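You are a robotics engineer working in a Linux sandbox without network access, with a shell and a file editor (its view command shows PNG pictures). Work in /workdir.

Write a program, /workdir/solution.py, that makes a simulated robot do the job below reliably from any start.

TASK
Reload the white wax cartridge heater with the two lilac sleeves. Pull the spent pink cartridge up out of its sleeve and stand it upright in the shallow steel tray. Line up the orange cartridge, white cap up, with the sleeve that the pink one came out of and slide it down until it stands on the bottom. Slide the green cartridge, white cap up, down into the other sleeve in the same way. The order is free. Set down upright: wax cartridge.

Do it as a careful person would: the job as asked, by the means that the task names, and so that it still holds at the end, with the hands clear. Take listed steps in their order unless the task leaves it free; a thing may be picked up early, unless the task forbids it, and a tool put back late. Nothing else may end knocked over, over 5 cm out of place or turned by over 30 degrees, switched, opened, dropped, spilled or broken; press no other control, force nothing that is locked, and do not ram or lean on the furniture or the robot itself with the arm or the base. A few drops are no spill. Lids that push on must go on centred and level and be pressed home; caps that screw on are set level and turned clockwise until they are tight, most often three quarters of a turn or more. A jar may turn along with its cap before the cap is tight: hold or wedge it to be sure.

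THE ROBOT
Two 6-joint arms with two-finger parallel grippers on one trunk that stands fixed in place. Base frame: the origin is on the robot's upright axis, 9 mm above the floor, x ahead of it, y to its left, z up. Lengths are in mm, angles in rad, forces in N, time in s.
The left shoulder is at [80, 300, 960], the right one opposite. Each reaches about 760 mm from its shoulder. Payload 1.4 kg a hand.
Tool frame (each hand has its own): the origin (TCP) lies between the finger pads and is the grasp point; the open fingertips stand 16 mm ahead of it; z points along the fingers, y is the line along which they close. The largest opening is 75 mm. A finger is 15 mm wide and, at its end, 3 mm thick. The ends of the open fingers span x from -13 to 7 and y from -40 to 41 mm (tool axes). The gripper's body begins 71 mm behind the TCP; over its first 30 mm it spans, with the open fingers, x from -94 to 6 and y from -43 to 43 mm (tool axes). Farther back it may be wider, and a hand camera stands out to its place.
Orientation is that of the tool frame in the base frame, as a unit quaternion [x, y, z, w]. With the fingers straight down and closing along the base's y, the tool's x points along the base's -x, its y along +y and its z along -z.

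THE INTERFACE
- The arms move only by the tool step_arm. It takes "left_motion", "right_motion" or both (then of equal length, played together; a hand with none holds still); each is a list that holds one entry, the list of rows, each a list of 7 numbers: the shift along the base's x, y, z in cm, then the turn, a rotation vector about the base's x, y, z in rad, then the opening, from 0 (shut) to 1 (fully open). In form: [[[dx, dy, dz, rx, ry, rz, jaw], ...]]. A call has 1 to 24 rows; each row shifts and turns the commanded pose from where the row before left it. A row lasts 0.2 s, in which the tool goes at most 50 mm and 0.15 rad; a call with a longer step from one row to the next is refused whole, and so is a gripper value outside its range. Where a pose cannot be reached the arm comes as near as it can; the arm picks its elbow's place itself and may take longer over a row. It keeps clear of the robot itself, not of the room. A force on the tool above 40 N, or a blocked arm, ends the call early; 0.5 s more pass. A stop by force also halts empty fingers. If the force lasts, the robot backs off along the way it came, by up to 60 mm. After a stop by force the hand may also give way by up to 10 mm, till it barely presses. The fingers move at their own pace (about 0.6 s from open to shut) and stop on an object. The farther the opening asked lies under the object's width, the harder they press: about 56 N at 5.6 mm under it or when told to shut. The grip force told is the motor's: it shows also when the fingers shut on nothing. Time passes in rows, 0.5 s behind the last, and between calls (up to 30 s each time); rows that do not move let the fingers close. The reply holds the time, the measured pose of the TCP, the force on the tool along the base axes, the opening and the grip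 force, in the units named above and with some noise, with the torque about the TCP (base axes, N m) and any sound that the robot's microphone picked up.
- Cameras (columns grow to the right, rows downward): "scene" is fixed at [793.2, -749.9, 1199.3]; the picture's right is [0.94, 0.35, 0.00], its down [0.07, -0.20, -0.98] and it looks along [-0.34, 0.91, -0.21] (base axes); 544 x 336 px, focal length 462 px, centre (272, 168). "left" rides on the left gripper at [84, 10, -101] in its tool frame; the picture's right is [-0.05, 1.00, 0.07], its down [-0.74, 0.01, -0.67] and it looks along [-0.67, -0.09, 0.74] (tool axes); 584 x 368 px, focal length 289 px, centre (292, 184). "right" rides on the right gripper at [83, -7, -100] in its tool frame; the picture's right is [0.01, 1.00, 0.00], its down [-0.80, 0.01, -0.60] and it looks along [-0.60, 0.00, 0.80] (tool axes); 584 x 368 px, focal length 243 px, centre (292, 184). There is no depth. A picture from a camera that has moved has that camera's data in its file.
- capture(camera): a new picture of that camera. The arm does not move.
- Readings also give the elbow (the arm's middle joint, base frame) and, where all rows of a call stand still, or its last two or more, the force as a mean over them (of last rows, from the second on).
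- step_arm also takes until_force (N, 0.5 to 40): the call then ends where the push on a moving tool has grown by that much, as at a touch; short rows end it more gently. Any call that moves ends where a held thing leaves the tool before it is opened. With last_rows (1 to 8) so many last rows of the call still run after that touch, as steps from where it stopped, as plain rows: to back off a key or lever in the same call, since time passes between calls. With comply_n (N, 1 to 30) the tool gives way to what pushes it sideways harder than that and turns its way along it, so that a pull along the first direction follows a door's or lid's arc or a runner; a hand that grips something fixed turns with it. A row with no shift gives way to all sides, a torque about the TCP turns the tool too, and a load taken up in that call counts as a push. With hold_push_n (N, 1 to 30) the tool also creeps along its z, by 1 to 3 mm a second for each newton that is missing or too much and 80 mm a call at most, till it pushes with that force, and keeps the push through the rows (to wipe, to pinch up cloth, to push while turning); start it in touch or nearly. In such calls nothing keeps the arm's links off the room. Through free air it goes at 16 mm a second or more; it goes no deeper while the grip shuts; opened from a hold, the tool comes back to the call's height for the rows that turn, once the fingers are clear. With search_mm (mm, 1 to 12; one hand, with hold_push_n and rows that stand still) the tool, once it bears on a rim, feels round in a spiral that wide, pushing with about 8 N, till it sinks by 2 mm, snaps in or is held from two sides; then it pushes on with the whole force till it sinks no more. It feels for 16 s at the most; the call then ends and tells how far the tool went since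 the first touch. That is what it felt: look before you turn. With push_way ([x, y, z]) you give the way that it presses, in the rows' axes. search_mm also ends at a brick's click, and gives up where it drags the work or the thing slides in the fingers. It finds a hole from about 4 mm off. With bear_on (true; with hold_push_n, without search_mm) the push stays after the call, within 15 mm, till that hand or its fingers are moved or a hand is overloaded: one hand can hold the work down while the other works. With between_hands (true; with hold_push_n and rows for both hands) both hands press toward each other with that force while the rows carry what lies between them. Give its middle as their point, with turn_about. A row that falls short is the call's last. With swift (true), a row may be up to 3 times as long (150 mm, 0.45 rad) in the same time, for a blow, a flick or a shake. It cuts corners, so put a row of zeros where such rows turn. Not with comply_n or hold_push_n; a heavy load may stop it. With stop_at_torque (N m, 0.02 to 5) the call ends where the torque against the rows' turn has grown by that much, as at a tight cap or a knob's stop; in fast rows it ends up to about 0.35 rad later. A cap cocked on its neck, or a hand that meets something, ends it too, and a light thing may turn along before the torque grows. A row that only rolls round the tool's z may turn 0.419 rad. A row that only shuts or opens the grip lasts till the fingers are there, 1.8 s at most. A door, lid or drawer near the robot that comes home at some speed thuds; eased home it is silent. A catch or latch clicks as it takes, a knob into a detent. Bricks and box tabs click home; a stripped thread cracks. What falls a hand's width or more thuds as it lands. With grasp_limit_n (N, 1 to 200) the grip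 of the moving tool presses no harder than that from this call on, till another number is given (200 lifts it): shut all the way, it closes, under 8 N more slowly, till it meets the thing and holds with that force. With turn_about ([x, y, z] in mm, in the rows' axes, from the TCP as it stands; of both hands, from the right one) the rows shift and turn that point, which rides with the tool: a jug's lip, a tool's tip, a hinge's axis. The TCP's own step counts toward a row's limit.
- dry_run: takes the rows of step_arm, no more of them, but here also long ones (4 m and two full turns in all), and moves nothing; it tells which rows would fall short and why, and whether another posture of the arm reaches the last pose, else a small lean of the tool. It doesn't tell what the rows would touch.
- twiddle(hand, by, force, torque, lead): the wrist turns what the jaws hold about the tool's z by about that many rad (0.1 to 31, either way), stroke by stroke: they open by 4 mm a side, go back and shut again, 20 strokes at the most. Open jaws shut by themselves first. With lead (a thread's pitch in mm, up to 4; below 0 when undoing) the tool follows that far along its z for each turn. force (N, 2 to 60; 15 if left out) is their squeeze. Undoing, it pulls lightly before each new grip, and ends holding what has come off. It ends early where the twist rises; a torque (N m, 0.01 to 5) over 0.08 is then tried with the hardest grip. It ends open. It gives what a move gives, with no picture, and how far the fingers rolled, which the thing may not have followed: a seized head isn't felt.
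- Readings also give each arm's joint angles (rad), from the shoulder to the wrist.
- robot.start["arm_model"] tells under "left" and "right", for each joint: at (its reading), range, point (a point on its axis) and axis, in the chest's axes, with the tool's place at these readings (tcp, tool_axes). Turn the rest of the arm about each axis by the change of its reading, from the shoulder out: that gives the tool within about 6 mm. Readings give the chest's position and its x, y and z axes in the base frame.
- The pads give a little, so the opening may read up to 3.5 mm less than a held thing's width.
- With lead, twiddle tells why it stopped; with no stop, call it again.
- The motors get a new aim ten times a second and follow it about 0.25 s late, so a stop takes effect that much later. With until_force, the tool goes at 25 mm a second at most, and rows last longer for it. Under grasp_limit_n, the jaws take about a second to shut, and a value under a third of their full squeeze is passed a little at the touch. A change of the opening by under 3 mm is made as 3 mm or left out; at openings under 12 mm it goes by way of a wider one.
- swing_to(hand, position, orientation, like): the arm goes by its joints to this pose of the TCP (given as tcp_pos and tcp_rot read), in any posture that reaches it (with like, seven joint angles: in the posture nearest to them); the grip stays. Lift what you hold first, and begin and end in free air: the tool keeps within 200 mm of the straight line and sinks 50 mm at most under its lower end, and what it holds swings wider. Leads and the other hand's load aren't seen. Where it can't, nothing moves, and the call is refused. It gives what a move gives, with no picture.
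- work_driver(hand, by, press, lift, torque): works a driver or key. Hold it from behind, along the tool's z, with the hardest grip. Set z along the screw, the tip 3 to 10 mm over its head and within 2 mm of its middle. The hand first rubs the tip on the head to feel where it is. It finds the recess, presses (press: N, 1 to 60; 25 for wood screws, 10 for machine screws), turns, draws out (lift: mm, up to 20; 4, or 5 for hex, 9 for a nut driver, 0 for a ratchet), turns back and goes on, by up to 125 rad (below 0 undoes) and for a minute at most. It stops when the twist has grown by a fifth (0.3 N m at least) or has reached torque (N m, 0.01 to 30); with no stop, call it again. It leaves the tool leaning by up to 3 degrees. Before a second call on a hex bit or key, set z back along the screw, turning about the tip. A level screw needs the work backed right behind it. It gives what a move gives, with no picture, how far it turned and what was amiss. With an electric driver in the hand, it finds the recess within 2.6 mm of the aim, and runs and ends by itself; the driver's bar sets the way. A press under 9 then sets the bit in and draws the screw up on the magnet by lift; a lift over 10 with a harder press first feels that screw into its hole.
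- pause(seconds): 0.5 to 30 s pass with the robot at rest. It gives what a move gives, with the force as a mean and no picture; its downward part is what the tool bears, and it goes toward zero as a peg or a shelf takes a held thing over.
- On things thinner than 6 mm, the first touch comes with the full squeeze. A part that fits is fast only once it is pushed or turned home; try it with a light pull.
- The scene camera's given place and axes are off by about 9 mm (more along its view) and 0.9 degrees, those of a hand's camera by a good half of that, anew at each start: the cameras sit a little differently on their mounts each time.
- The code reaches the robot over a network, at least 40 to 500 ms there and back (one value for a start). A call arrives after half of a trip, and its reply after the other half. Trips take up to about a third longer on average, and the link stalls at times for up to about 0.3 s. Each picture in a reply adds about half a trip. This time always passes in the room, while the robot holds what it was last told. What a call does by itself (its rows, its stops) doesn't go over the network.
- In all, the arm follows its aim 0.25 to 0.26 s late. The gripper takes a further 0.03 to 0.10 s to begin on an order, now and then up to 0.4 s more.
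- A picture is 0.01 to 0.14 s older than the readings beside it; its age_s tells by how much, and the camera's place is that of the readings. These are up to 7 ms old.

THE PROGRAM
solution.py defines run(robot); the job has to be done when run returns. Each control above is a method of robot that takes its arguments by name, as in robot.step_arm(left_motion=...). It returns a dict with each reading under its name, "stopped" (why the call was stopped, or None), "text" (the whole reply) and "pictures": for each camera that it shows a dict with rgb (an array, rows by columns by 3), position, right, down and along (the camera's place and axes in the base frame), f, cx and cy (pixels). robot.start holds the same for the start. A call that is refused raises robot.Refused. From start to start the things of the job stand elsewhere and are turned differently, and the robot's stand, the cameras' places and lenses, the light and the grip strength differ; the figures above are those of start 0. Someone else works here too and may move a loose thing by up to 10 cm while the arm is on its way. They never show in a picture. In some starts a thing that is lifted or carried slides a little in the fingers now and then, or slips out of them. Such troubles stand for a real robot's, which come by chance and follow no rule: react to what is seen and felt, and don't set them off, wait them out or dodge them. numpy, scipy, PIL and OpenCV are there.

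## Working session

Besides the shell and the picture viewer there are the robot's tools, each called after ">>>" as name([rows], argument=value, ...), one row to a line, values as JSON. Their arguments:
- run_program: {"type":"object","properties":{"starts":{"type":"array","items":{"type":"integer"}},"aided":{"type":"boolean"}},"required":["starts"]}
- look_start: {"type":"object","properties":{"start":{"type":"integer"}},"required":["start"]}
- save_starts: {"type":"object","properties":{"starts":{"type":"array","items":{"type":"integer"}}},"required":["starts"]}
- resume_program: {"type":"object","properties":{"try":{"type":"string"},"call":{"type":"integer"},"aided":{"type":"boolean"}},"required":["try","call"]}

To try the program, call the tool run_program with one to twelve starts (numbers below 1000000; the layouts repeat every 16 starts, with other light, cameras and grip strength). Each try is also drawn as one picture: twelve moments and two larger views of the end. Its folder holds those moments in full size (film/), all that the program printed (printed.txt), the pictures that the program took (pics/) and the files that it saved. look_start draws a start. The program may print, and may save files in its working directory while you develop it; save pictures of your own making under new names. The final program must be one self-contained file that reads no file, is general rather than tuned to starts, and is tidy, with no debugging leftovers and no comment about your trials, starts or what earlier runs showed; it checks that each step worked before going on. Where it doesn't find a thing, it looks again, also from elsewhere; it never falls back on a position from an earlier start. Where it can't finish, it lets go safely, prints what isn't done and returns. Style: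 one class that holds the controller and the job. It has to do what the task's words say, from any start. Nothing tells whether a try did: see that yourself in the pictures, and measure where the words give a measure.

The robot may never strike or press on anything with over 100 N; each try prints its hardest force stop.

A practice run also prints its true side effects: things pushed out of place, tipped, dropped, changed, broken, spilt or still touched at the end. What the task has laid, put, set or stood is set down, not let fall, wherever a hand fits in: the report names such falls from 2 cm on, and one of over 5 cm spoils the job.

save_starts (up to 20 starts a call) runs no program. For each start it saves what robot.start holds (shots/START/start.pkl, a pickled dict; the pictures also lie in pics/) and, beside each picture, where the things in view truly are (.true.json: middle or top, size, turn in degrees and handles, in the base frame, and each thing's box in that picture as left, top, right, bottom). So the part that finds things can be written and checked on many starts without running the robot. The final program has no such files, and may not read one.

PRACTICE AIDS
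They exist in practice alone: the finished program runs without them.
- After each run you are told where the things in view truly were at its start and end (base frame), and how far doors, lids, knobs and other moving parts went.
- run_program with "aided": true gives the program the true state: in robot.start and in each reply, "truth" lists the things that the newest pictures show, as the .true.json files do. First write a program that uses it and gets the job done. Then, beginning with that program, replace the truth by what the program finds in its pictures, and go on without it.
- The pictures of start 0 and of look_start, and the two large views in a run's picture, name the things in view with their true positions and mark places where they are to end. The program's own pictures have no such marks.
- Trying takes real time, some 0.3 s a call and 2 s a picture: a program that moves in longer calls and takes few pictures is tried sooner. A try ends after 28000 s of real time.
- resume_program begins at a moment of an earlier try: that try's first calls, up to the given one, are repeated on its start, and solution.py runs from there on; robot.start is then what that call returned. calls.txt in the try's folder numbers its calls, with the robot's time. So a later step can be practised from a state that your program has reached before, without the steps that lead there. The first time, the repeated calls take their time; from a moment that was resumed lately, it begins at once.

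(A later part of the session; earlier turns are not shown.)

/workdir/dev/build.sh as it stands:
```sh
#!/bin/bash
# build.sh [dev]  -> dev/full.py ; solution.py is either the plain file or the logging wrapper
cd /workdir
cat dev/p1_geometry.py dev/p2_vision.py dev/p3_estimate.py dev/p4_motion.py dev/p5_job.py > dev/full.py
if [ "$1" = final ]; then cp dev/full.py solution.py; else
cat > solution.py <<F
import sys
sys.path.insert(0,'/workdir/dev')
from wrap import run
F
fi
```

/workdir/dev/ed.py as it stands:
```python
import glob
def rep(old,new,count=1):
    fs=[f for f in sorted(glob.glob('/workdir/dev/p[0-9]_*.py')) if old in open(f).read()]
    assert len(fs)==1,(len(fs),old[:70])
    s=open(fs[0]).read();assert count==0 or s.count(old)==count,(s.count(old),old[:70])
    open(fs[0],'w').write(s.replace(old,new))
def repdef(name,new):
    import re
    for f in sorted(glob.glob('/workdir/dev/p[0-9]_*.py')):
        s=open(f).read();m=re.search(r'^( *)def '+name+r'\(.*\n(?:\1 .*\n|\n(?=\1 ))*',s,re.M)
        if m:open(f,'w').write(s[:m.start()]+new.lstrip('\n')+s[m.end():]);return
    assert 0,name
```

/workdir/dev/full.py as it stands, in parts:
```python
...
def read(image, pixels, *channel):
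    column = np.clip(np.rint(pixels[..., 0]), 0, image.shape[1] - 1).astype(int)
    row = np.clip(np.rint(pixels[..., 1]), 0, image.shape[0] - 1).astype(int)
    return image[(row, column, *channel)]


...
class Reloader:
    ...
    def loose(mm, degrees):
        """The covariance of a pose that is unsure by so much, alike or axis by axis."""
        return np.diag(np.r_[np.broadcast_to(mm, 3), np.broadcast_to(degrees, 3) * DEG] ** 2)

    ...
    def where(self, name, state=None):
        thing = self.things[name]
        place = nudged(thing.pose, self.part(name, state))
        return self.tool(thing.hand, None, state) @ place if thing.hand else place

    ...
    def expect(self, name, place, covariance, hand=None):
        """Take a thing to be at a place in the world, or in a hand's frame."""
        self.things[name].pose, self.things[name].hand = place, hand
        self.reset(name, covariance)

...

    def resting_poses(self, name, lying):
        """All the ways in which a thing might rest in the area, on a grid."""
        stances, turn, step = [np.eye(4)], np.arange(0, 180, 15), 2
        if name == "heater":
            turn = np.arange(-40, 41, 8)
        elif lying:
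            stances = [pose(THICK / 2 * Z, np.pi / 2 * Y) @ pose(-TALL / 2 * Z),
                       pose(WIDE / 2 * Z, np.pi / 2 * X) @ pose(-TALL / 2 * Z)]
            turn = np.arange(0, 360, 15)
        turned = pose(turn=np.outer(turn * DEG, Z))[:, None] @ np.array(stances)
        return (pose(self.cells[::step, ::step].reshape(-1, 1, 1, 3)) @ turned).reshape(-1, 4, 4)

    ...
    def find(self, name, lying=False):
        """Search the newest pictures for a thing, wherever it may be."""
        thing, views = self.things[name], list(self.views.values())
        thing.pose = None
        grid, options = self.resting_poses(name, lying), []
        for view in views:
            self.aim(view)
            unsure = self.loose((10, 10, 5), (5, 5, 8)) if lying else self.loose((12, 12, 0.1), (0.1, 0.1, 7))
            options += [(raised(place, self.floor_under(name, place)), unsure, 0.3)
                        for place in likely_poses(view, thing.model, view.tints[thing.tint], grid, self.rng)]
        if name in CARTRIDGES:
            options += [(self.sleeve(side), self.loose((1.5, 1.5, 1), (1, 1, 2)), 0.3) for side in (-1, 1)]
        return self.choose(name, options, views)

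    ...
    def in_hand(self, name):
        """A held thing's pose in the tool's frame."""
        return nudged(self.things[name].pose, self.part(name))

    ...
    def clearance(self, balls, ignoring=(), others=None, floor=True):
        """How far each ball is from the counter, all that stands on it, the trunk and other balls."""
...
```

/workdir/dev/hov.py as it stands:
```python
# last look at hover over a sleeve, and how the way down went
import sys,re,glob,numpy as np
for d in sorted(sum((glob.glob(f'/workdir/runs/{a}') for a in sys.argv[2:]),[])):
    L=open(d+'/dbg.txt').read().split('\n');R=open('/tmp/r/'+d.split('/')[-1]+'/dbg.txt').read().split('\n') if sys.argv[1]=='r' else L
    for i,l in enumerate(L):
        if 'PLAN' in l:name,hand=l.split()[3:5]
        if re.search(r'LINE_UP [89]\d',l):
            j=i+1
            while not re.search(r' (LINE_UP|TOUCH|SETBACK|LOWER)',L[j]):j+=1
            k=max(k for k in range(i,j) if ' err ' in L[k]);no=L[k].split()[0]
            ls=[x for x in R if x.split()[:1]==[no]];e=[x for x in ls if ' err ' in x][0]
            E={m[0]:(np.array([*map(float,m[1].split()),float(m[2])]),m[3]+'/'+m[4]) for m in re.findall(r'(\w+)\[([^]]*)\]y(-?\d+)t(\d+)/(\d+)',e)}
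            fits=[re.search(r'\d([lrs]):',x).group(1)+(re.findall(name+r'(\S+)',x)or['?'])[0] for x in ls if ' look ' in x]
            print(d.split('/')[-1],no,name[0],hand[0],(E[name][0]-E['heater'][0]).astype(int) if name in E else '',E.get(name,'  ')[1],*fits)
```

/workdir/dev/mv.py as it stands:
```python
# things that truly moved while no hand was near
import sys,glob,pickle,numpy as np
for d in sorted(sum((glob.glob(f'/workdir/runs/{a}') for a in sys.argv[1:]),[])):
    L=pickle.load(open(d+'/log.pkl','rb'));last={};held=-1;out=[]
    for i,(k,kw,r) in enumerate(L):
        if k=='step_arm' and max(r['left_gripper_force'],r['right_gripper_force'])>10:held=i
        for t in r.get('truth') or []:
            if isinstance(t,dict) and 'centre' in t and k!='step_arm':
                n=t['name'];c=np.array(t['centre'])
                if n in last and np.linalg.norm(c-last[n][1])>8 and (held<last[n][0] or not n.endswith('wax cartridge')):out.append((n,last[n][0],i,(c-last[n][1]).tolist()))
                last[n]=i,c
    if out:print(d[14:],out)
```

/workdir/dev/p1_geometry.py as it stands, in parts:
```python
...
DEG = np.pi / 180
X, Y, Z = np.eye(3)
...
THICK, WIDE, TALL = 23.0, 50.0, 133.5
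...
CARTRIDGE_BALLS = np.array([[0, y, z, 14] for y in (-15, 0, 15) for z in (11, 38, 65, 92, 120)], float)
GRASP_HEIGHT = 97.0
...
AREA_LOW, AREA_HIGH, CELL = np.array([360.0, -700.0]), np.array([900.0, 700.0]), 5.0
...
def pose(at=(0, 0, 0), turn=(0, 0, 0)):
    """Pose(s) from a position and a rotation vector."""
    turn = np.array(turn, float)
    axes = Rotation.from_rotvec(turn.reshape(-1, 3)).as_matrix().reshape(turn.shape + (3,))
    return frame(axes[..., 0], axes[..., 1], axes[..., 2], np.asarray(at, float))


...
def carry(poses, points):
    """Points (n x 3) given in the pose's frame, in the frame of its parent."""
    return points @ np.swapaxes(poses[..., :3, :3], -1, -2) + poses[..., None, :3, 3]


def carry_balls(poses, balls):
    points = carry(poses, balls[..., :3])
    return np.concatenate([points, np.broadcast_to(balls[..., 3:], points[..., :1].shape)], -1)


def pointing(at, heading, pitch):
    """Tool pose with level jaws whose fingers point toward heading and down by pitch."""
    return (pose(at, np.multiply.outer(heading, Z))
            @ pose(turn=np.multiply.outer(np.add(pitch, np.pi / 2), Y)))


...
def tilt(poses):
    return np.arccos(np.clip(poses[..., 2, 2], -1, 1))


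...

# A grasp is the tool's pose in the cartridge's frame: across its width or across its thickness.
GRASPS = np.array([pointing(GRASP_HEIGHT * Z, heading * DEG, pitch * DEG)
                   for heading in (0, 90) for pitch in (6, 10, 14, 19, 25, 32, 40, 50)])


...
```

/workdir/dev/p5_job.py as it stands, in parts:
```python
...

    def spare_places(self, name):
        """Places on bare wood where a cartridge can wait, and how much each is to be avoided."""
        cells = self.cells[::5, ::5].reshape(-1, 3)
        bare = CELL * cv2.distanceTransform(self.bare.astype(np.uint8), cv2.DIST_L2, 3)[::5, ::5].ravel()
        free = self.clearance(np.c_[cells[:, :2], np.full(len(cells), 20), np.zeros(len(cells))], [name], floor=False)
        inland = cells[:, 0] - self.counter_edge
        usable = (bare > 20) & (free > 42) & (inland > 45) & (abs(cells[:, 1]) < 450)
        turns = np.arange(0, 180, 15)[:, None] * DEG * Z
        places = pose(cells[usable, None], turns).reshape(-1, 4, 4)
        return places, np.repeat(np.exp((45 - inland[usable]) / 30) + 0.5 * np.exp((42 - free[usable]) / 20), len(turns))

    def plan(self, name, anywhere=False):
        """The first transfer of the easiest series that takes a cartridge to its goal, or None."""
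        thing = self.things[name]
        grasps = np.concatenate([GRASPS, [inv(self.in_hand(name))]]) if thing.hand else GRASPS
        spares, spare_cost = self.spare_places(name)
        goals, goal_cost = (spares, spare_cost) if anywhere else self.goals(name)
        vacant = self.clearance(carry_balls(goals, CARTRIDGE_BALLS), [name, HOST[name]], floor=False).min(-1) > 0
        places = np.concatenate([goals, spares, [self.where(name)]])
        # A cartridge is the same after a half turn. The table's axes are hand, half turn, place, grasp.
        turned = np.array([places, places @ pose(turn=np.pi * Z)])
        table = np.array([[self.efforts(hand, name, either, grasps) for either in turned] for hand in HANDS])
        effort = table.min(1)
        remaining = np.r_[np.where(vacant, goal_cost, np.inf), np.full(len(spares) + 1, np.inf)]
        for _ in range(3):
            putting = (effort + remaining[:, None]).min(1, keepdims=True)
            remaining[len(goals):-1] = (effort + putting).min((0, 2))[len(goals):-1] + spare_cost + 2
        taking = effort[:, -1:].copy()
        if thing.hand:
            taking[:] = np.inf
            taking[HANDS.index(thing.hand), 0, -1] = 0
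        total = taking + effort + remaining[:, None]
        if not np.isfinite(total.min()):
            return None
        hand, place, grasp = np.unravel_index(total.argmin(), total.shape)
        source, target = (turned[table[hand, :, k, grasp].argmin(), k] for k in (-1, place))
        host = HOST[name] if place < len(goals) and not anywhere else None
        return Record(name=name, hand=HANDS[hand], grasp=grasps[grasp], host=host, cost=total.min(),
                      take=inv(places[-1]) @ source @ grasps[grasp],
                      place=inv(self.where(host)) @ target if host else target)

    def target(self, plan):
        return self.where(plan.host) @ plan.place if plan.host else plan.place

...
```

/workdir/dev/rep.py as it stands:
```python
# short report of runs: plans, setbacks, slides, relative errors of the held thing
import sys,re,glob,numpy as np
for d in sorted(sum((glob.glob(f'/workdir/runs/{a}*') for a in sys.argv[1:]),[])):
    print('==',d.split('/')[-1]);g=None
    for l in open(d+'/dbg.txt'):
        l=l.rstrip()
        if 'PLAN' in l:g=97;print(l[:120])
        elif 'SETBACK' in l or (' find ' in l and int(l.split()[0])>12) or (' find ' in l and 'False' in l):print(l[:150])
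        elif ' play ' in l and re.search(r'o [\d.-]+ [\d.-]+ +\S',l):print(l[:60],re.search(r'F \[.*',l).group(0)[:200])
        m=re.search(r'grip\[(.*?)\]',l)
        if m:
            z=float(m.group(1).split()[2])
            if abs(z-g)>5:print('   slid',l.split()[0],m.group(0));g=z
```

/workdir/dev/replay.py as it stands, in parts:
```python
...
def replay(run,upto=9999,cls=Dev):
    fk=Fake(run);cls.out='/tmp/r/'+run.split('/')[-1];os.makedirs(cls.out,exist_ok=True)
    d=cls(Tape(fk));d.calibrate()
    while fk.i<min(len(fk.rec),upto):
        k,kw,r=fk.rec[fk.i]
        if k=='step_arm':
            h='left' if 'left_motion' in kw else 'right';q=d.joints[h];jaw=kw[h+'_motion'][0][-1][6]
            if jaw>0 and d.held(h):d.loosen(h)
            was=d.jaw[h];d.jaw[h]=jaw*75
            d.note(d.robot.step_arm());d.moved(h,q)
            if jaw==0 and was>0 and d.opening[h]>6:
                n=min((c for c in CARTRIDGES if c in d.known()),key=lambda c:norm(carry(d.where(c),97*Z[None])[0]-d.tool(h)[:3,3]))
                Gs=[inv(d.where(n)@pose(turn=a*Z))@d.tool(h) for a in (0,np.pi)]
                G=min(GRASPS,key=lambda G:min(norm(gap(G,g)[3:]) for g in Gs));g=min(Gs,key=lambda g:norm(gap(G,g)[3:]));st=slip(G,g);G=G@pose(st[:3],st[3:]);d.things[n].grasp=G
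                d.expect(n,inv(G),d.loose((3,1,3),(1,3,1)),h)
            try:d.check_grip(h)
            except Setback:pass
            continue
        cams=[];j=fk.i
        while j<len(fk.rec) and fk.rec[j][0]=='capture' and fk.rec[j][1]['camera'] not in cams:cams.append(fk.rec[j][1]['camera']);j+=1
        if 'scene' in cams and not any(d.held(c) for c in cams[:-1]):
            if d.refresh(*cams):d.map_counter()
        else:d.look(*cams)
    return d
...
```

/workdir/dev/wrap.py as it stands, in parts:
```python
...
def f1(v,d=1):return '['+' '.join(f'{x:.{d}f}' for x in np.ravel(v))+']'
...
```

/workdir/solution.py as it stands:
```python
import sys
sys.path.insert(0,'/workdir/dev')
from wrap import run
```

>>> run_program(starts=[26,31,30,17,18,20], aided=true)

```text
start 26: the program ran to its end; ended at 242 s after 187 calls; force stops 0; side effects: none; picture: runs/010_start26/film.png
truly, at the start (base frame, mm): rose wax cartridge middle [573.0, 46.0, 986.0], turned -84.0 degrees; kidney tray top [593.0, 202.0, 864.0], turned 3.0 degrees; honey wax cartridge middle [625.0, 402.0, 928.0], turned 58.0 degrees; left cartridge sleeve top [573.0, 46.0, 919.0], turned -84.0 degrees; aloe wax cartridge middle [551.0, -252.0, 928.0], turned 138.0 degrees; right cartridge sleeve top [581.0, -25.0, 919.0], turned -84.0 degrees; kidney tray middle [593.0, 202.0, 871.0], turned 3.0 degrees; water jug middle [643.0, -486.0, 923.0], turned 96.0 degrees; top tool drawer middle [623.0, 197.0, 706.0], slid to 0.0 (shut 0.0, open 336.0); wax cartridge heater middle [561.0, 9.0, 927.0], turned -84.0 degrees; ultrasonic skin scrubber middle [756.0, 322.0, 938.0], turned -84.0 degrees; pink mask bowl middle [796.0, 199.0, 891.0], turned -19.0 degrees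; wax cartridge heater cord middle [735.0, -30.0, 872.0]; wax bead cup middle [834.0, -303.0, 903.0], turned 6.0 degrees; second tool drawer middle [623.0, 197.0, 526.0], slid to 0.0 (shut 0.0, open 336.0); open clay mask pot middle [822.0, -194.0, 881.0], turned -84.0 degrees
truly, at the end (base frame, mm): rose wax cartridge middle [597.0, 201.0, 932.0], turned -125.0 degrees; kidney tray top [593.0, 202.0, 864.0], turned 3.0 degrees; honey wax cartridge middle [576.0, 45.0, 986.0], turned 97.0 degrees; left cartridge sleeve top [573.0, 46.0, 919.0], turned -84.0 degrees; aloe wax cartridge middle [582.0, -25.0, 986.0], turned 96.0 degrees; right cartridge sleeve top [581.0, -25.0, 919.0], turned -84.0 degrees; wax cartridge heater middle [561.0, 9.0, 927.0], turned -84.0 degrees; wax cartridge heater switch middle [492.0, 51.0, 886.0], turned to -0.0 degrees (shut 0.0, open 50.0); kidney tray middle [593.0, 202.0, 871.0], turned 3.0 degrees
truly, parts that move: top tool drawer slides from 0 (shut) to 336 (open) mm: 0 at the start, 0 to 0 on the way, 0 at the end; second tool drawer slides from 0 (shut) to 336 (open) mm: 0 at the start, 0 to 0 on the way, 0 at the end; oil cupboard door turns from 0 (shut) to 105 (open) degrees: 0 at the start, 0 to 0 on the way, 0 at the end; wax cartridge heater switch turns from 0 (shut) to 50 (open) degrees: -0 at the start, -0 to -0 on the way, -0 at the end; ultrasonic skin scrubber power button slides from 0 (shut) to 4 (open) mm: -0 at the start, -0 to -0 on the way, -0 at the end; bench scale tare button slides from 0 (shut) to 2 (open) mm: -0 at the start, -0 to -0 on the way, -0 at the end; wax tin heater dial turns from 0 (shut) to 180 (open) degrees: 0 at the start, 0 to 0 on the way, 0 at the end
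The heater is reloaded and the spent cartridge stands in the tray.

start 31: the program ran to its end; ended at 320 s after 261 calls; force stops 0; side effects: none; picture: runs/010_start31/film.png
truly, at the start (base frame, mm): rose wax cartridge middle [563.0, -65.0, 977.0], turned -89.0 degrees; kidney tray top [584.0, 70.0, 855.0], turned 1.0 degrees; honey wax cartridge middle [653.0, 305.0, 919.0], turned -83.0 degrees; left cartridge sleeve top [563.0, -65.0, 910.0], turned -89.0 degrees; aloe wax cartridge middle [489.0, -232.0, 919.0], turned -26.0 degrees; right cartridge sleeve top [564.0, -137.0, 910.0], turned -89.0 degrees; kidney tray middle [584.0, 70.0, 862.0], turned 1.0 degrees; wax cartridge heater switch middle [483.0, -53.0, 878.0], turned to -0.0 degrees (shut 0.0, open 50.0); wax cartridge heater middle [548.0, -102.0, 918.0], turned -89.0 degrees; top tool drawer middle [626.0, 80.0, 697.0], slid to 0.0 (shut 0.0, open 336.0); silicone practice pad middle [769.0, 372.0, 859.0], turned -89.0 degrees; ultrasonic skin scrubber power button middle [758.0, 192.0, 944.0], slid to -0.0 (shut 0.0, open 4.0); ultrasonic skin scrubber middle [770.0, 192.0, 929.0], turned -89.0 degrees; water jug middle [585.0, -602.0, 915.0], turned 91.0 degrees; wax cartridge heater cord middle [715.0, -143.0, 874.0]
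truly, at the end (base frame, mm): rose wax cartridge middle [586.0, 72.0, 923.0], turned -80.0 degrees; kidney tray top [584.0, 70.0, 855.0], turned 1.0 degrees; honey wax cartridge middle [565.0, -66.0, 977.0], turned -90.0 degrees; left cartridge sleeve top [563.0, -65.0, 910.0], turned -89.0 degrees; aloe wax cartridge middle [567.0, -139.0, 977.0], turned -89.0 degrees; right cartridge sleeve top [564.0, -137.0, 910.0], turned -89.0 degrees; wax cartridge heater switch middle [483.0, -53.0, 878.0], turned to -0.0 degrees (shut 0.0, open 50.0); wax cartridge heater middle [548.0, -102.0, 918.0], turned -89.0 degrees; kidney tray middle [584.0, 70.0, 862.0], turned 1.0 degrees; wax cartridge heater cord middle [715.0, -143.0, 874.0]
truly, parts that move: wax cartridge heater switch turns from 0 (shut) to 50 (open) degrees: -0 at the start, -0 to -0 on the way, -0 at the end; top tool drawer slides from 0 (shut) to 336 (open) mm: 0 at the start, 0 to 0 on the way, 0 at the end; ultrasonic skin scrubber power button slides from 0 (shut) to 4 (open) mm: -0 at the start, -0 to -0 on the way, -0 at the end; wax tin heater dial turns from 0 (shut) to 180 (open) degrees: 0 at the start, 0 to 0 on the way, 0 at the end
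Setback: the green cartridge slid in the fingers and was set back.
The heater is reloaded and the spent cartridge stands in the tray.

start 30: the program ran to its end; ended at 235 s after 191 calls; force stops 0; side effects: none; picture: runs/010_start30/film.png
truly, at the start (base frame, mm): rose wax cartridge middle [593.0, -75.0, 985.0], turned -92.0 degrees; kidney tray top [635.0, 56.0, 863.0], turned -15.0 degrees; honey wax cartridge middle [731.0, 214.0, 927.0], turned -105.0 degrees; left cartridge sleeve top [593.0, -75.0, 918.0], turned -92.0 degrees; aloe wax cartridge middle [591.0, -269.0, 927.0], turned 98.0 degrees; right cartridge sleeve top [590.0, -147.0, 918.0], turned -92.0 degrees; wax cartridge heater middle [576.0, -110.0, 926.0], turned -92.0 degrees; wax cartridge heater switch middle [514.0, -58.0, 885.0], turned to -0.0 degrees (shut 0.0, open 50.0); kidney tray middle [635.0, 56.0, 870.0], turned -15.0 degrees; water jug middle [582.0, -612.0, 922.0], turned 88.0 degrees; wax cartridge heater cord middle [745.0, -168.0, 879.0]; teal mask bowl middle [784.0, -227.0, 893.0], turned -40.0 degrees; top tool drawer middle [665.0, 66.0, 705.0], slid to 0.0 (shut 0.0, open 336.0); open clay mask pot middle [803.0, -350.0, 880.0], turned -92.0 degrees; wax bead cup middle [799.0, -460.0, 902.0], turned -2.0 degrees; ultrasonic skin scrubber middle [815.0, 170.0, 937.0], turned -92.0 degrees
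truly, at the end (base frame, mm): rose wax cartridge middle [629.0, 62.0, 931.0], turned -76.0 degrees; kidney tray top [635.0, 56.0, 863.0], turned -15.0 degrees; honey wax cartridge middle [592.0, -76.0, 985.0], turned -93.0 degrees; left cartridge sleeve top [593.0, -75.0, 918.0], turned -92.0 degrees; aloe wax cartridge middle [589.0, -148.0, 985.0], turned 88.0 degrees; right cartridge sleeve top [591.0, -146.0, 918.0], turned -92.0 degrees; wax cartridge heater switch middle [514.0, -57.0, 885.0], turned to -0.0 degrees (shut 0.0, open 50.0); wax cartridge heater middle [577.0, -110.0, 926.0], turned -92.0 degrees; kidney tray middle [635.0, 56.0, 870.0], turned -15.0 degrees
truly, parts that move: wax cartridge heater switch turns from 0 (shut) to 50 (open) degrees: -0 at the start, -0 to -0 on the way, -0 at the end; top tool drawer slides from 0 (shut) to 336 (open) mm: 0 at the start, 0 to 0 on the way, 0 at the end; ultrasonic skin scrubber power button slides from 0 (shut) to 4 (open) mm: -0 at the start, -0 to -0 on the way, -0 at the end
The heater is reloaded and the spent cartridge stands in the tray.

start 17: the program ran to its end; ended at 226 s after 172 calls; force stops 0; side effects: none; picture: runs/010_start17/film.png
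truly, at the start (base frame, mm): rose wax cartridge middle [613.0, -25.0, 981.0], turned -88.0 degrees; kidney tray top [634.0, 120.0, 860.0], turned -17.0 degrees; honey wax cartridge middle [558.0, 244.0, 923.0], turned -142.0 degrees; aloe wax cartridge middle [678.0, -265.0, 923.0], turned -63.0 degrees; right cartridge sleeve top [616.0, -97.0, 915.0], turned -88.0 degrees; kidney tray middle [634.0, 120.0, 867.0], turned -17.0 degrees; wax cartridge heater middle [599.0, -62.0, 923.0], turned -88.0 degrees; water jug middle [646.0, -561.0, 919.0], turned 92.0 degrees; top tool drawer middle [673.0, 121.0, 702.0], slid to 0.0 (shut 0.0, open 336.0); teal mask bowl middle [780.0, -149.0, 889.0], turned -50.0 degrees; ultrasonic skin scrubber middle [815.0, 237.0, 934.0], turned -88.0 degrees; silicone practice pad middle [810.0, 417.0, 864.0], turned -88.0 degrees; wax cartridge heater cord middle [779.0, -99.0, 870.0]; open clay mask pot middle [845.0, -282.0, 877.0], turned -88.0 degrees
truly, at the end (base frame, mm): rose wax cartridge middle [618.0, 130.0, 927.0], turned -56.0 degrees; kidney tray top [634.0, 120.0, 860.0], turned -17.0 degrees; honey wax cartridge middle [612.0, -27.0, 981.0], turned -89.0 degrees; left cartridge sleeve top [613.0, -25.0, 915.0], turned -88.0 degrees; aloe wax cartridge middle [617.0, -96.0, 981.0], turned -88.0 degrees; right cartridge sleeve top [616.0, -97.0, 915.0], turned -88.0 degrees; wax cartridge heater switch middle [532.0, -14.0, 882.0], turned to -0.0 degrees (shut 0.0, open 50.0); wax cartridge heater middle [599.0, -62.0, 923.0], turned -88.0 degrees; kidney tray middle [634.0, 120.0, 867.0], turned -17.0 degrees
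truly, parts that move: top tool drawer slides from 0 (shut) to 336 (open) mm: 0 at the start, 0 to 0 on the way, 0 at the end; wax cartridge heater switch turns from 0 (shut) to 50 (open) degrees: -0 at the start, -0 to -0 on the way, -0 at the end; ultrasonic skin scrubber power button slides from 0 (shut) to 4 (open) mm: -0 at the start, -0 to -0 on the way, -0 at the end; bench scale tare button slides from 0 (shut) to 2 (open) mm: -0 at the start, -0 to -0 on the way, -0 at the end
The heater is reloaded and the spent cartridge stands in the tray.

start 18: the program ran to its end; ended at 309 s after 211 calls; force stops 0; side effects: none; picture: runs/010_start18/film.png
truly, at the start (base frame, mm): rose wax cartridge middle [582.0, -85.0, 986.0], turned -97.0 degrees; kidney tray top [629.0, 49.0, 864.0], turned -24.0 degrees; honey wax cartridge middle [721.0, 227.0, 928.0], turned -116.0 degrees; aloe wax cartridge middle [604.0, -253.0, 928.0], turned -160.0 degrees; wax cartridge heater middle [563.0, -119.0, 927.0], turned -97.0 degrees; wax cartridge heater switch middle [505.0, -62.0, 887.0], turned to -0.0 degrees (shut 0.0, open 50.0); wax cartridge heater cord middle [722.0, -198.0, 872.0]; kidney tray middle [629.0, 49.0, 871.0], turned -24.0 degrees; teal mask bowl middle [791.0, -256.0, 894.0], turned -7.0 degrees; wax bead cup middle [760.0, -484.0, 904.0], turned -7.0 degrees; top tool drawer middle [665.0, 50.0, 707.0], slid to 0.0 (shut 0.0, open 336.0); silicone practice pad middle [845.0, 322.0, 868.0], turned -97.0 degrees
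truly, at the end (base frame, mm): rose wax cartridge middle [633.0, 50.0, 932.0], turned -84.0 degrees; kidney tray top [629.0, 49.0, 864.0], turned -24.0 degrees; honey wax cartridge middle [584.0, -86.0, 986.0], turned -96.0 degrees; left cartridge sleeve top [582.0, -85.0, 919.0], turned -97.0 degrees; aloe wax cartridge middle [577.0, -155.0, 986.0], turned 83.0 degrees; right cartridge sleeve top [574.0, -156.0, 919.0], turned -97.0 degrees; wax cartridge heater middle [563.0, -119.0, 927.0], turned -97.0 degrees; wax cartridge heater switch middle [505.0, -62.0, 887.0], turned to -0.0 degrees (shut 0.0, open 50.0); kidney tray middle [629.0, 49.0, 871.0], turned -24.0 degrees
truly, parts that move: wax cartridge heater switch turns from 0 (shut) to 50 (open) degrees: -0 at the start, -0 to -0 on the way, -0 at the end; top tool drawer slides from 0 (shut) to 336 (open) mm: 0 at the start, 0 to 0 on the way, 0 at the end; ultrasonic skin scrubber power button slides from 0 (shut) to 4 (open) mm: -0 at the start, -0 to -0 on the way, -0 at the end; bench scale tare button slides from 0 (shut) to 2 (open) mm: -0 at the start, -0 to -0 on the way, -0 at the end; wax tin heater dial turns from 0 (shut) to 180 (open) degrees: 0 at the start, 0 to 0 on the way, 0 at the end
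The heater is reloaded and the spent cartridge stands in the tray.

start 20: the program ran to its end; ended at 353 s after 217 calls; force stops 0; side effects: none; picture: runs/010_start20/film.png
truly, at the start (base frame, mm): rose wax cartridge middle [608.0, -52.0, 984.0], turned -91.0 degrees; kidney tray top [636.0, 88.0, 862.0], turned 9.0 degrees; honey wax cartridge middle [628.0, 265.0, 926.0], turned -157.0 degrees; left cartridge sleeve top [608.0, -52.0, 917.0], turned -91.0 degrees; aloe wax cartridge middle [639.0, -400.0, 926.0], turned -138.0 degrees; right cartridge sleeve top [607.0, -124.0, 917.0], turned -91.0 degrees; wax cartridge heater middle [592.0, -88.0, 925.0], turned -91.0 degrees; kidney tray middle [636.0, 88.0, 869.0], turned 9.0 degrees; water jug middle [612.0, -588.0, 922.0], turned 89.0 degrees; top tool drawer middle [676.0, 91.0, 704.0], slid to 0.0 (shut 0.0, open 336.0); wax cartridge heater cord middle [761.0, -140.0, 879.0]; teal mask bowl middle [819.0, -192.0, 892.0], turned 1.0 degrees; silicone practice pad middle [828.0, 379.0, 866.0], turned -91.0 degrees; ultrasonic skin scrubber middle [824.0, 199.0, 936.0], turned -91.0 degrees
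truly, at the end (base frame, mm): rose wax cartridge middle [629.0, 86.0, 930.0], turned -71.0 degrees; kidney tray top [636.0, 88.0, 862.0], turned 9.0 degrees; honey wax cartridge middle [610.0, -51.0, 984.0], turned 89.0 degrees; left cartridge sleeve top [608.0, -52.0, 917.0], turned -91.0 degrees; aloe wax cartridge middle [610.0, -123.0, 984.0], turned -91.0 degrees; right cartridge sleeve top [607.0, -124.0, 917.0], turned -91.0 degrees; wax cartridge heater switch middle [529.0, -37.0, 885.0], turned to -0.0 degrees (shut 0.0, open 50.0); wax cartridge heater middle [592.0, -87.0, 925.0], turned -91.0 degrees; kidney tray middle [636.0, 88.0, 869.0], turned 9.0 degrees
truly, parts that move: top tool drawer slides from 0 (shut) to 336 (open) mm: 0 at the start, 0 to 0 on the way, 0 at the end; wax cartridge heater switch turns from 0 (shut) to 50 (open) degrees: -0 at the start, -0 to -0 on the way, -0 at the end; ultrasonic skin scrubber power button slides from 0 (shut) to 4 (open) mm: -0 at the start, -0 to -0 on the way, -0 at the end; bench scale tare button slides from 0 (shut) to 2 (open) mm: -0 at the start, -0 to -0 on the way, -0 at the end
The heater is reloaded and the spent cartridge stands in the tray.
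```

```bash
cd /workdir/dev && python rep.py 010 | grep -v 'PLAN' | cut -c1-130; python hov.py l '010*'; python mv.py '010*'; ./build.sh final; cp p*.py bak/
```

```text
== 010_start17
== 010_start18
== 010_start20
   slid 74 grip[1.2 -0.1 106.5]
   slid 185 grip[1.7 0.0 105.6]
== 010_start26
== 010_start30
== 010_start31
   slid 69 grip[-1.2 0.2 126.2]
 79 t=111 SETBACK in pick the green cartridge slid in the fingers and was set back
010_start17 80 g r [0 0 0 0] 1/1 r+m0.82c1.00n71s0 l+m0.73c0.94n21s4 s+m0.88c0.80n17s0
010_start17 147 o l [1 0 1 1] 0/1 l+m0.74c0.78n69s1 r+m0.70c0.54n21s1 s+m0.86c0.81n15s2
010_start18 131 g r [ 1 -1  0  0] 0/1 r+m0.76c1.00n71s4 l+m0.87c1.00n20s4 s+m0.76c0.71n23s8
010_start18 186 o l [0 1 0 0] 0/1 l+m0.76c0.95n66s1 r+m0.63c0.57n17s1 s+m0.79c0.75n19s0
010_start20 82 g r [0 0 0 1] 1/1 r+m0.78c1.00n67s0 l+m0.71c1.00n23s1 s+m0.85c0.85n25s5
010_start20 190 o r [ 0  0 -1 -1] 0/0 r+m0.79c1.00n63s0 l+m0.88c1.00n21s2 s+m0.79c1.00n20s2
010_start26 86 g r [-1  0  0  0] 0/0 r+m0.76c1.00n67s0 l+m0.86c1.00n20s1 s+m0.69c0.63n19s1
010_start26 156 o l [ 1  2  0 -1] 0/1 l+m0.75c0.99n71s0 r+m0.83c1.00n19s0 s+m0.66c0.55n23s1
010_start30 91 g r [ 2  0 -1  2] 0/0 r+m0.77c1.00n69s0 l+m0.89c1.00n19s1 s+m0.67c0.61n21s4
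010_start30 160 o l [ 3  3  0 -1] 0/2 l+m0.76c0.79n65s1 r+m0.70c1.00n18s1 s+m0.71c0.56n24s4
010_start31 115 g r [-1 -1  0  1] 0/0 r+m0.77c1.00n70s1 l+m0.76c0.98n19s0 s+m0.79c1.00n13s1
010_start31 163 o l [ 1  0  0 -1] 1/0 l+m0.74c1.00n63s0 r+m0.73c1.00n21s0 s+m0.81c1.00n14s3
010_start31 236 o r [ 2 -1  0  1] 1/0 r+m0.79c1.00n67s1 l+m0.72c0.96n20s0 s?
```

>>> run_program(starts=[101])

```text
start 101: the program ran to its end; ended at 559 s after 318 calls; force stops 0; side effects: none; picture: runs/011_start101/film.png
truly, at the start (base frame, mm): rose wax cartridge middle [615.0, -109.0, 985.0], turned -84.0 degrees; kidney tray top [627.0, 29.0, 863.0], turned -12.0 degrees; honey wax cartridge middle [555.0, 220.0, 927.0], turned 64.0 degrees; aloe wax cartridge middle [699.0, -254.0, 927.0], turned 31.0 degrees; right cartridge sleeve top [623.0, -181.0, 918.0], turned -84.0 degrees; wax cartridge heater switch middle [535.0, -104.0, 885.0], turned to -0.0 degrees (shut 0.0, open 50.0); wax cartridge heater middle [604.0, -146.0, 926.0], turned -84.0 degrees; kidney tray middle [627.0, 29.0, 870.0], turned -12.0 degrees; silicone practice pad middle [782.0, 345.0, 867.0], turned -84.0 degrees; wax cartridge heater cord middle [779.0, -178.0, 880.0]; top tool drawer middle [666.0, 41.0, 705.0], slid to 0.0 (shut 0.0, open 336.0); ultrasonic skin scrubber middle [799.0, 166.0, 937.0], turned -84.0 degrees; teal mask bowl middle [832.0, -228.0, 893.0], turned 34.0 degrees; honey wax tin middle [776.0, 526.0, 904.0], turned -84.0 degrees
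truly, at the end (base frame, mm): rose wax cartridge middle [624.0, 30.0, 931.0], turned -82.0 degrees; kidney tray top [627.0, 29.0, 863.0], turned -12.0 degrees; honey wax cartridge middle [618.0, -108.0, 985.0], turned 96.0 degrees; left cartridge sleeve top [616.0, -109.0, 918.0], turned -84.0 degrees; aloe wax cartridge middle [626.0, -180.0, 985.0], turned -84.0 degrees; right cartridge sleeve top [623.0, -181.0, 918.0], turned -84.0 degrees; wax cartridge heater switch middle [535.0, -104.0, 885.0], turned to -0.0 degrees (shut 0.0, open 50.0); wax cartridge heater middle [604.0, -147.0, 926.0], turned -84.0 degrees; kidney tray middle [627.0, 29.0, 870.0], turned -12.0 degrees
truly, parts that move: wax cartridge heater switch turns from 0 (shut) to 50 (open) degrees: -0 at the start, -0 to -0 on the way, -0 at the end; top tool drawer slides from 0 (shut) to 336 (open) mm: 0 at the start, 0 to 0 on the way, 0 at the end; ultrasonic skin scrubber power button slides from 0 (shut) to 4 (open) mm: -0 at the start, -0 to -0 on the way, -0 at the end; vortex mixer switch turns from 0 (shut) to 50 (open) degrees: -0 at the start, -0 to -0 on the way, -0 at the end; bench scale tare button slides from 0 (shut) to 2 (open) mm: -0 at the start, -0 to -0 on the way, -0 at the end; wax tin heater dial turns from 0 (shut) to 180 (open) degrees: 0 at the start, 0 to 0 on the way, 0 at the end
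Setback: the right hand holds nothing.
Setback: the green cartridge slid in the fingers and was set back.
The heater is reloaded and the spent cartridge stands in the tray.
```

View /workdir/runs/011_start101/film.png

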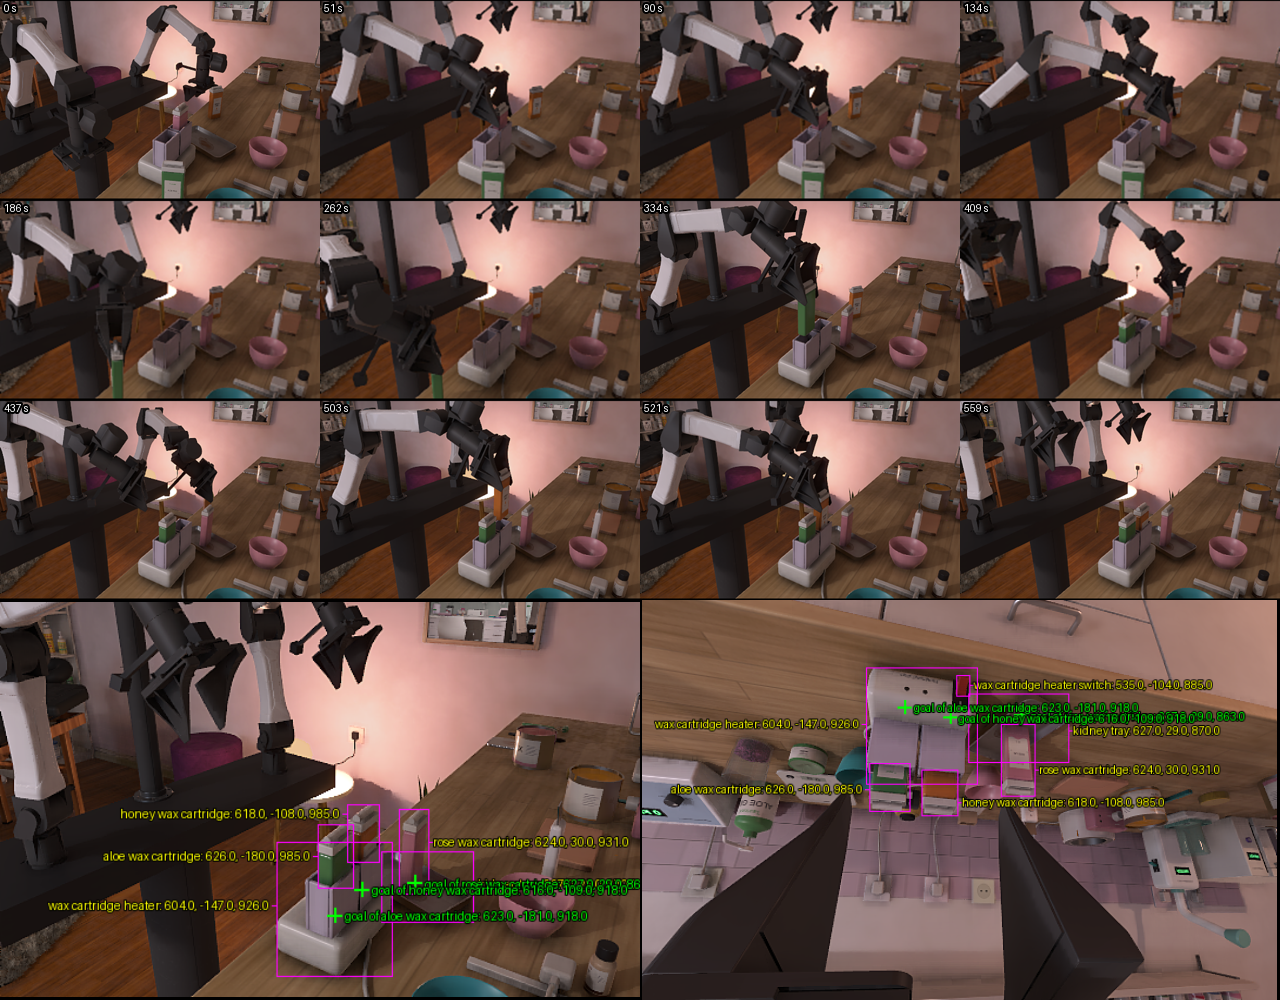

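```bash
cd /workdir && ls runs/011_start101; grep -n -i -B3 -A2 'left the' runs/011_start101/calls.txt | cut -c1-220; du -sh runs; df -h /workdir | tail -1
```

```text
calls.txt
film
film.png
pics
printed.txt
solution.py
3.0G	runs
/dev/vda        252G  5.6G   76G   7% /
```

```bash
cd /workdir/dev && rm -rf ../runs/00[1-6]_*/pics && cat > /tmp/e7.py <<'EOF'
import sys; sys.path.insert(0,'/workdir/dev')
from ed import *
rep('''# A grasp is the tool's pose in the cartridge's frame: across its width or across its thickness.
GRASPS = np.array([pointing(GRASP_HEIGHT * Z, heading * DEG, pitch * DEG)
                   for heading in (0, 90) for pitch in (6, 10, 14, 19, 25, 32, 40, 50)])
''','''def possible_grasps(lying):
    """Poses of the tool in a cartridge's frame, across its width or across its thickness."""
    grasps = [pointing(GRASP_HEIGHT * Z, heading * DEG, pitch * DEG)
              for heading in (0, 90) for pitch in (6, 10, 14, 19, 25, 32, 40, 50)]
    if lying:  # either way round, and so shallow that the fingertips stay off the counter
        grasps += [pointing((x, 0, GRASP_HEIGHT), heading * DEG, pitch * DEG) @ pose(turn=roll * Z)
                   for x, heading in ((-9, 0), (0, 90)) for pitch in (-38, -25, -10, 6, 14, 25, 38)
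                   for roll in (0, np.pi)]
    return np.array(grasps)
''')
rep('''        grasps = np.concatenate([GRASPS, [inv(self.in_hand(name))]]) if thing.hand else GRASPS
        spares, spare_cost = self.spare_places(name)
''','''        lying = tilt(self.where(name)) > 45 * DEG
        grasps = possible_grasps(lying)
        if thing.hand:
            grasps = np.concatenate([grasps, [inv(self.in_hand(name))]])
        spares, spare_cost = self.spare_places(name, lying)
''')
repdef('resting_poses','''
    def resting_poses(self, name, lying, step):
        """All the ways in which a thing might rest in the area, at every so many cells."""
        stances, turn = [np.eye(4)], np.arange(0, 180, 15)
        if name == "heater":
            turn = np.arange(-40, 41, 8)
        elif lying:
            stances = [pose(THICK / 2 * Z, np.pi / 2 * Y) @ pose(-TALL / 2 * Z),
                       pose(WIDE / 2 * Z, np.pi / 2 * X) @ pose(-TALL / 2 * Z)]
            turn = np.arange(0, 360, 15)
        turned = pose(turn=np.outer(turn * DEG, Z))[:, None] @ np.array(stances)
        return (pose(self.cells[::step, ::step].reshape(-1, 1, 1, 3)) @ turned).reshape(-1, 4, 4)
''')
rep('self.resting_poses(name, lying), []','self.resting_poses(name, lying, 2), []')
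repdef('spare_places','''
    def spare_places(self, name, lying):
        """Places on bare wood where a cartridge can wait, and how much each is to be avoided."""
        places = np.concatenate([self.resting_poses(name, stance, 5) for stance in {False, lying}])
        balls = carry_balls(places, CARTRIDGE_BALLS)
        middle = balls[..., :2].mean(1)
        bare = CELL * cv2.distanceTransform(self.bare.astype(np.uint8), cv2.DIST_L2, 3)
        free = self.clearance(balls, [name], floor=False).min(1)
        inland = middle[:, 0] - self.counter_edge
        usable = (read(bare, (middle - AREA_LOW) / CELL) > 20) & (free > 20) & (inland > 45) & (abs(middle[:, 1]) < 450)
        return places[usable], np.exp((45 - inland[usable]) / 30) + 0.5 * np.exp((20 - free[usable]) / 20)
''')
EOF
python /tmp/e7.py; ./build.sh; sed -i 's/min(GRASPS,/min(possible_grasps(True),/' replay.py; cat > ly.py <<'EOF'
import sys;from replay import *
rng=np.random.default_rng(int(sys.argv[1]))
for run in sys.argv[2:]:
    d=replay('/workdir/runs/'+run,13);d.spent_side=1
    p=d.plan('pink');d.expect('pink',d.target(p),d.loose(1,1))
    for n in ['green','orange']:
        home=d.where(n);o=[]
        for k in range(4):
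            while 1:
                a=rng.uniform(-np.pi,np.pi);P=pose(home[:3,3],a*Z)@pose(THICK/2*Z+12*X,np.pi/2*Y)
                if d.clearance(carry_balls(P,CARTRIDGE_BALLS),[n],floor=False).min()>0 and carry(P,70*Z[None])[0,0]>d.counter_edge+10:break
            d.expect(n,P,d.loose(1,1));seq=f'{np.degrees(a):.0f}:';t=time.process_time()
            for i in range(5):
                p=d.plan(n)
                if i==0:seq+=f'({time.process_time()-t:.0f}s)'
                if not p:seq+='X';break
                seq+=p.hand[0]+('H' if p.host else 'u' if tilt(d.target(p))<.5 else 'f' if d.target(p)[2,3]<15 else 'e');d.expect(n,d.target(p),d.loose(1,1))
                if p.host:break
            o.append(seq)
        d.expect(n,home,d.loose(1,1));print(run,n,f1(home[:2,3],0),*o,flush=True)
EOF
export OMP_NUM_THREADS=1; (python ly.py 1 010_start17 010_start26 009_start9 > /tmp/a.txt & python ly.py 2 010_start31 009_start3 009_start11 > /tmp/b.txt; wait); cat /tmp/a.txt /tmp/b.txt
```

```text
010_start17 green [668 -288] 4:(14s)X 162:(14s)rurH -128:(15s)rH 162:(14s)rurH
010_start17 orange [567 224] 118:(14s)lH 18:(14s)X 91:(14s)X 14:(14s)X
010_start26 green [523 -308] -61:(11s)X 104:(11s)X -71:(11s)X -17:(11s)X
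010_start26 orange [663 335] -132:(11s)lulH -107:(12s)X -86:(11s)X 90:(12s)X
009_start9 green [656 -341] -79:(14s)X 173:(14s)rurH 166:(14s)rurH 81:(14s)X
009_start9 orange [509 324] 15:(12s)X -80:(13s)X 6:(12s)X 44:(12s)X
010_start31 green [487 -241] -86:(11s)rH -73:(11s)rH -81:(11s)rH -24:(11s)X
010_start31 orange [661 293] 61:(13s)X -28:(12s)X 48:(13s)X 168:(13s)lurH
009_start3 green [628 -209] -39:(13s)X -113:(14s)rH -55:(13s)X 4:(13s)X
009_start3 orange [547 345] 99:(13s)X -65:(13s)X -10:(13s)X 70:(13s)X
009_start11 green [682 -310] -141:(15s)rurH -142:(15s)rurH -107:(15s)X 138:(14s)X
009_start11 orange [524 218] 65:(14s)X 126:(14s)lurH 52:(14s)X -34:(14s)X
```

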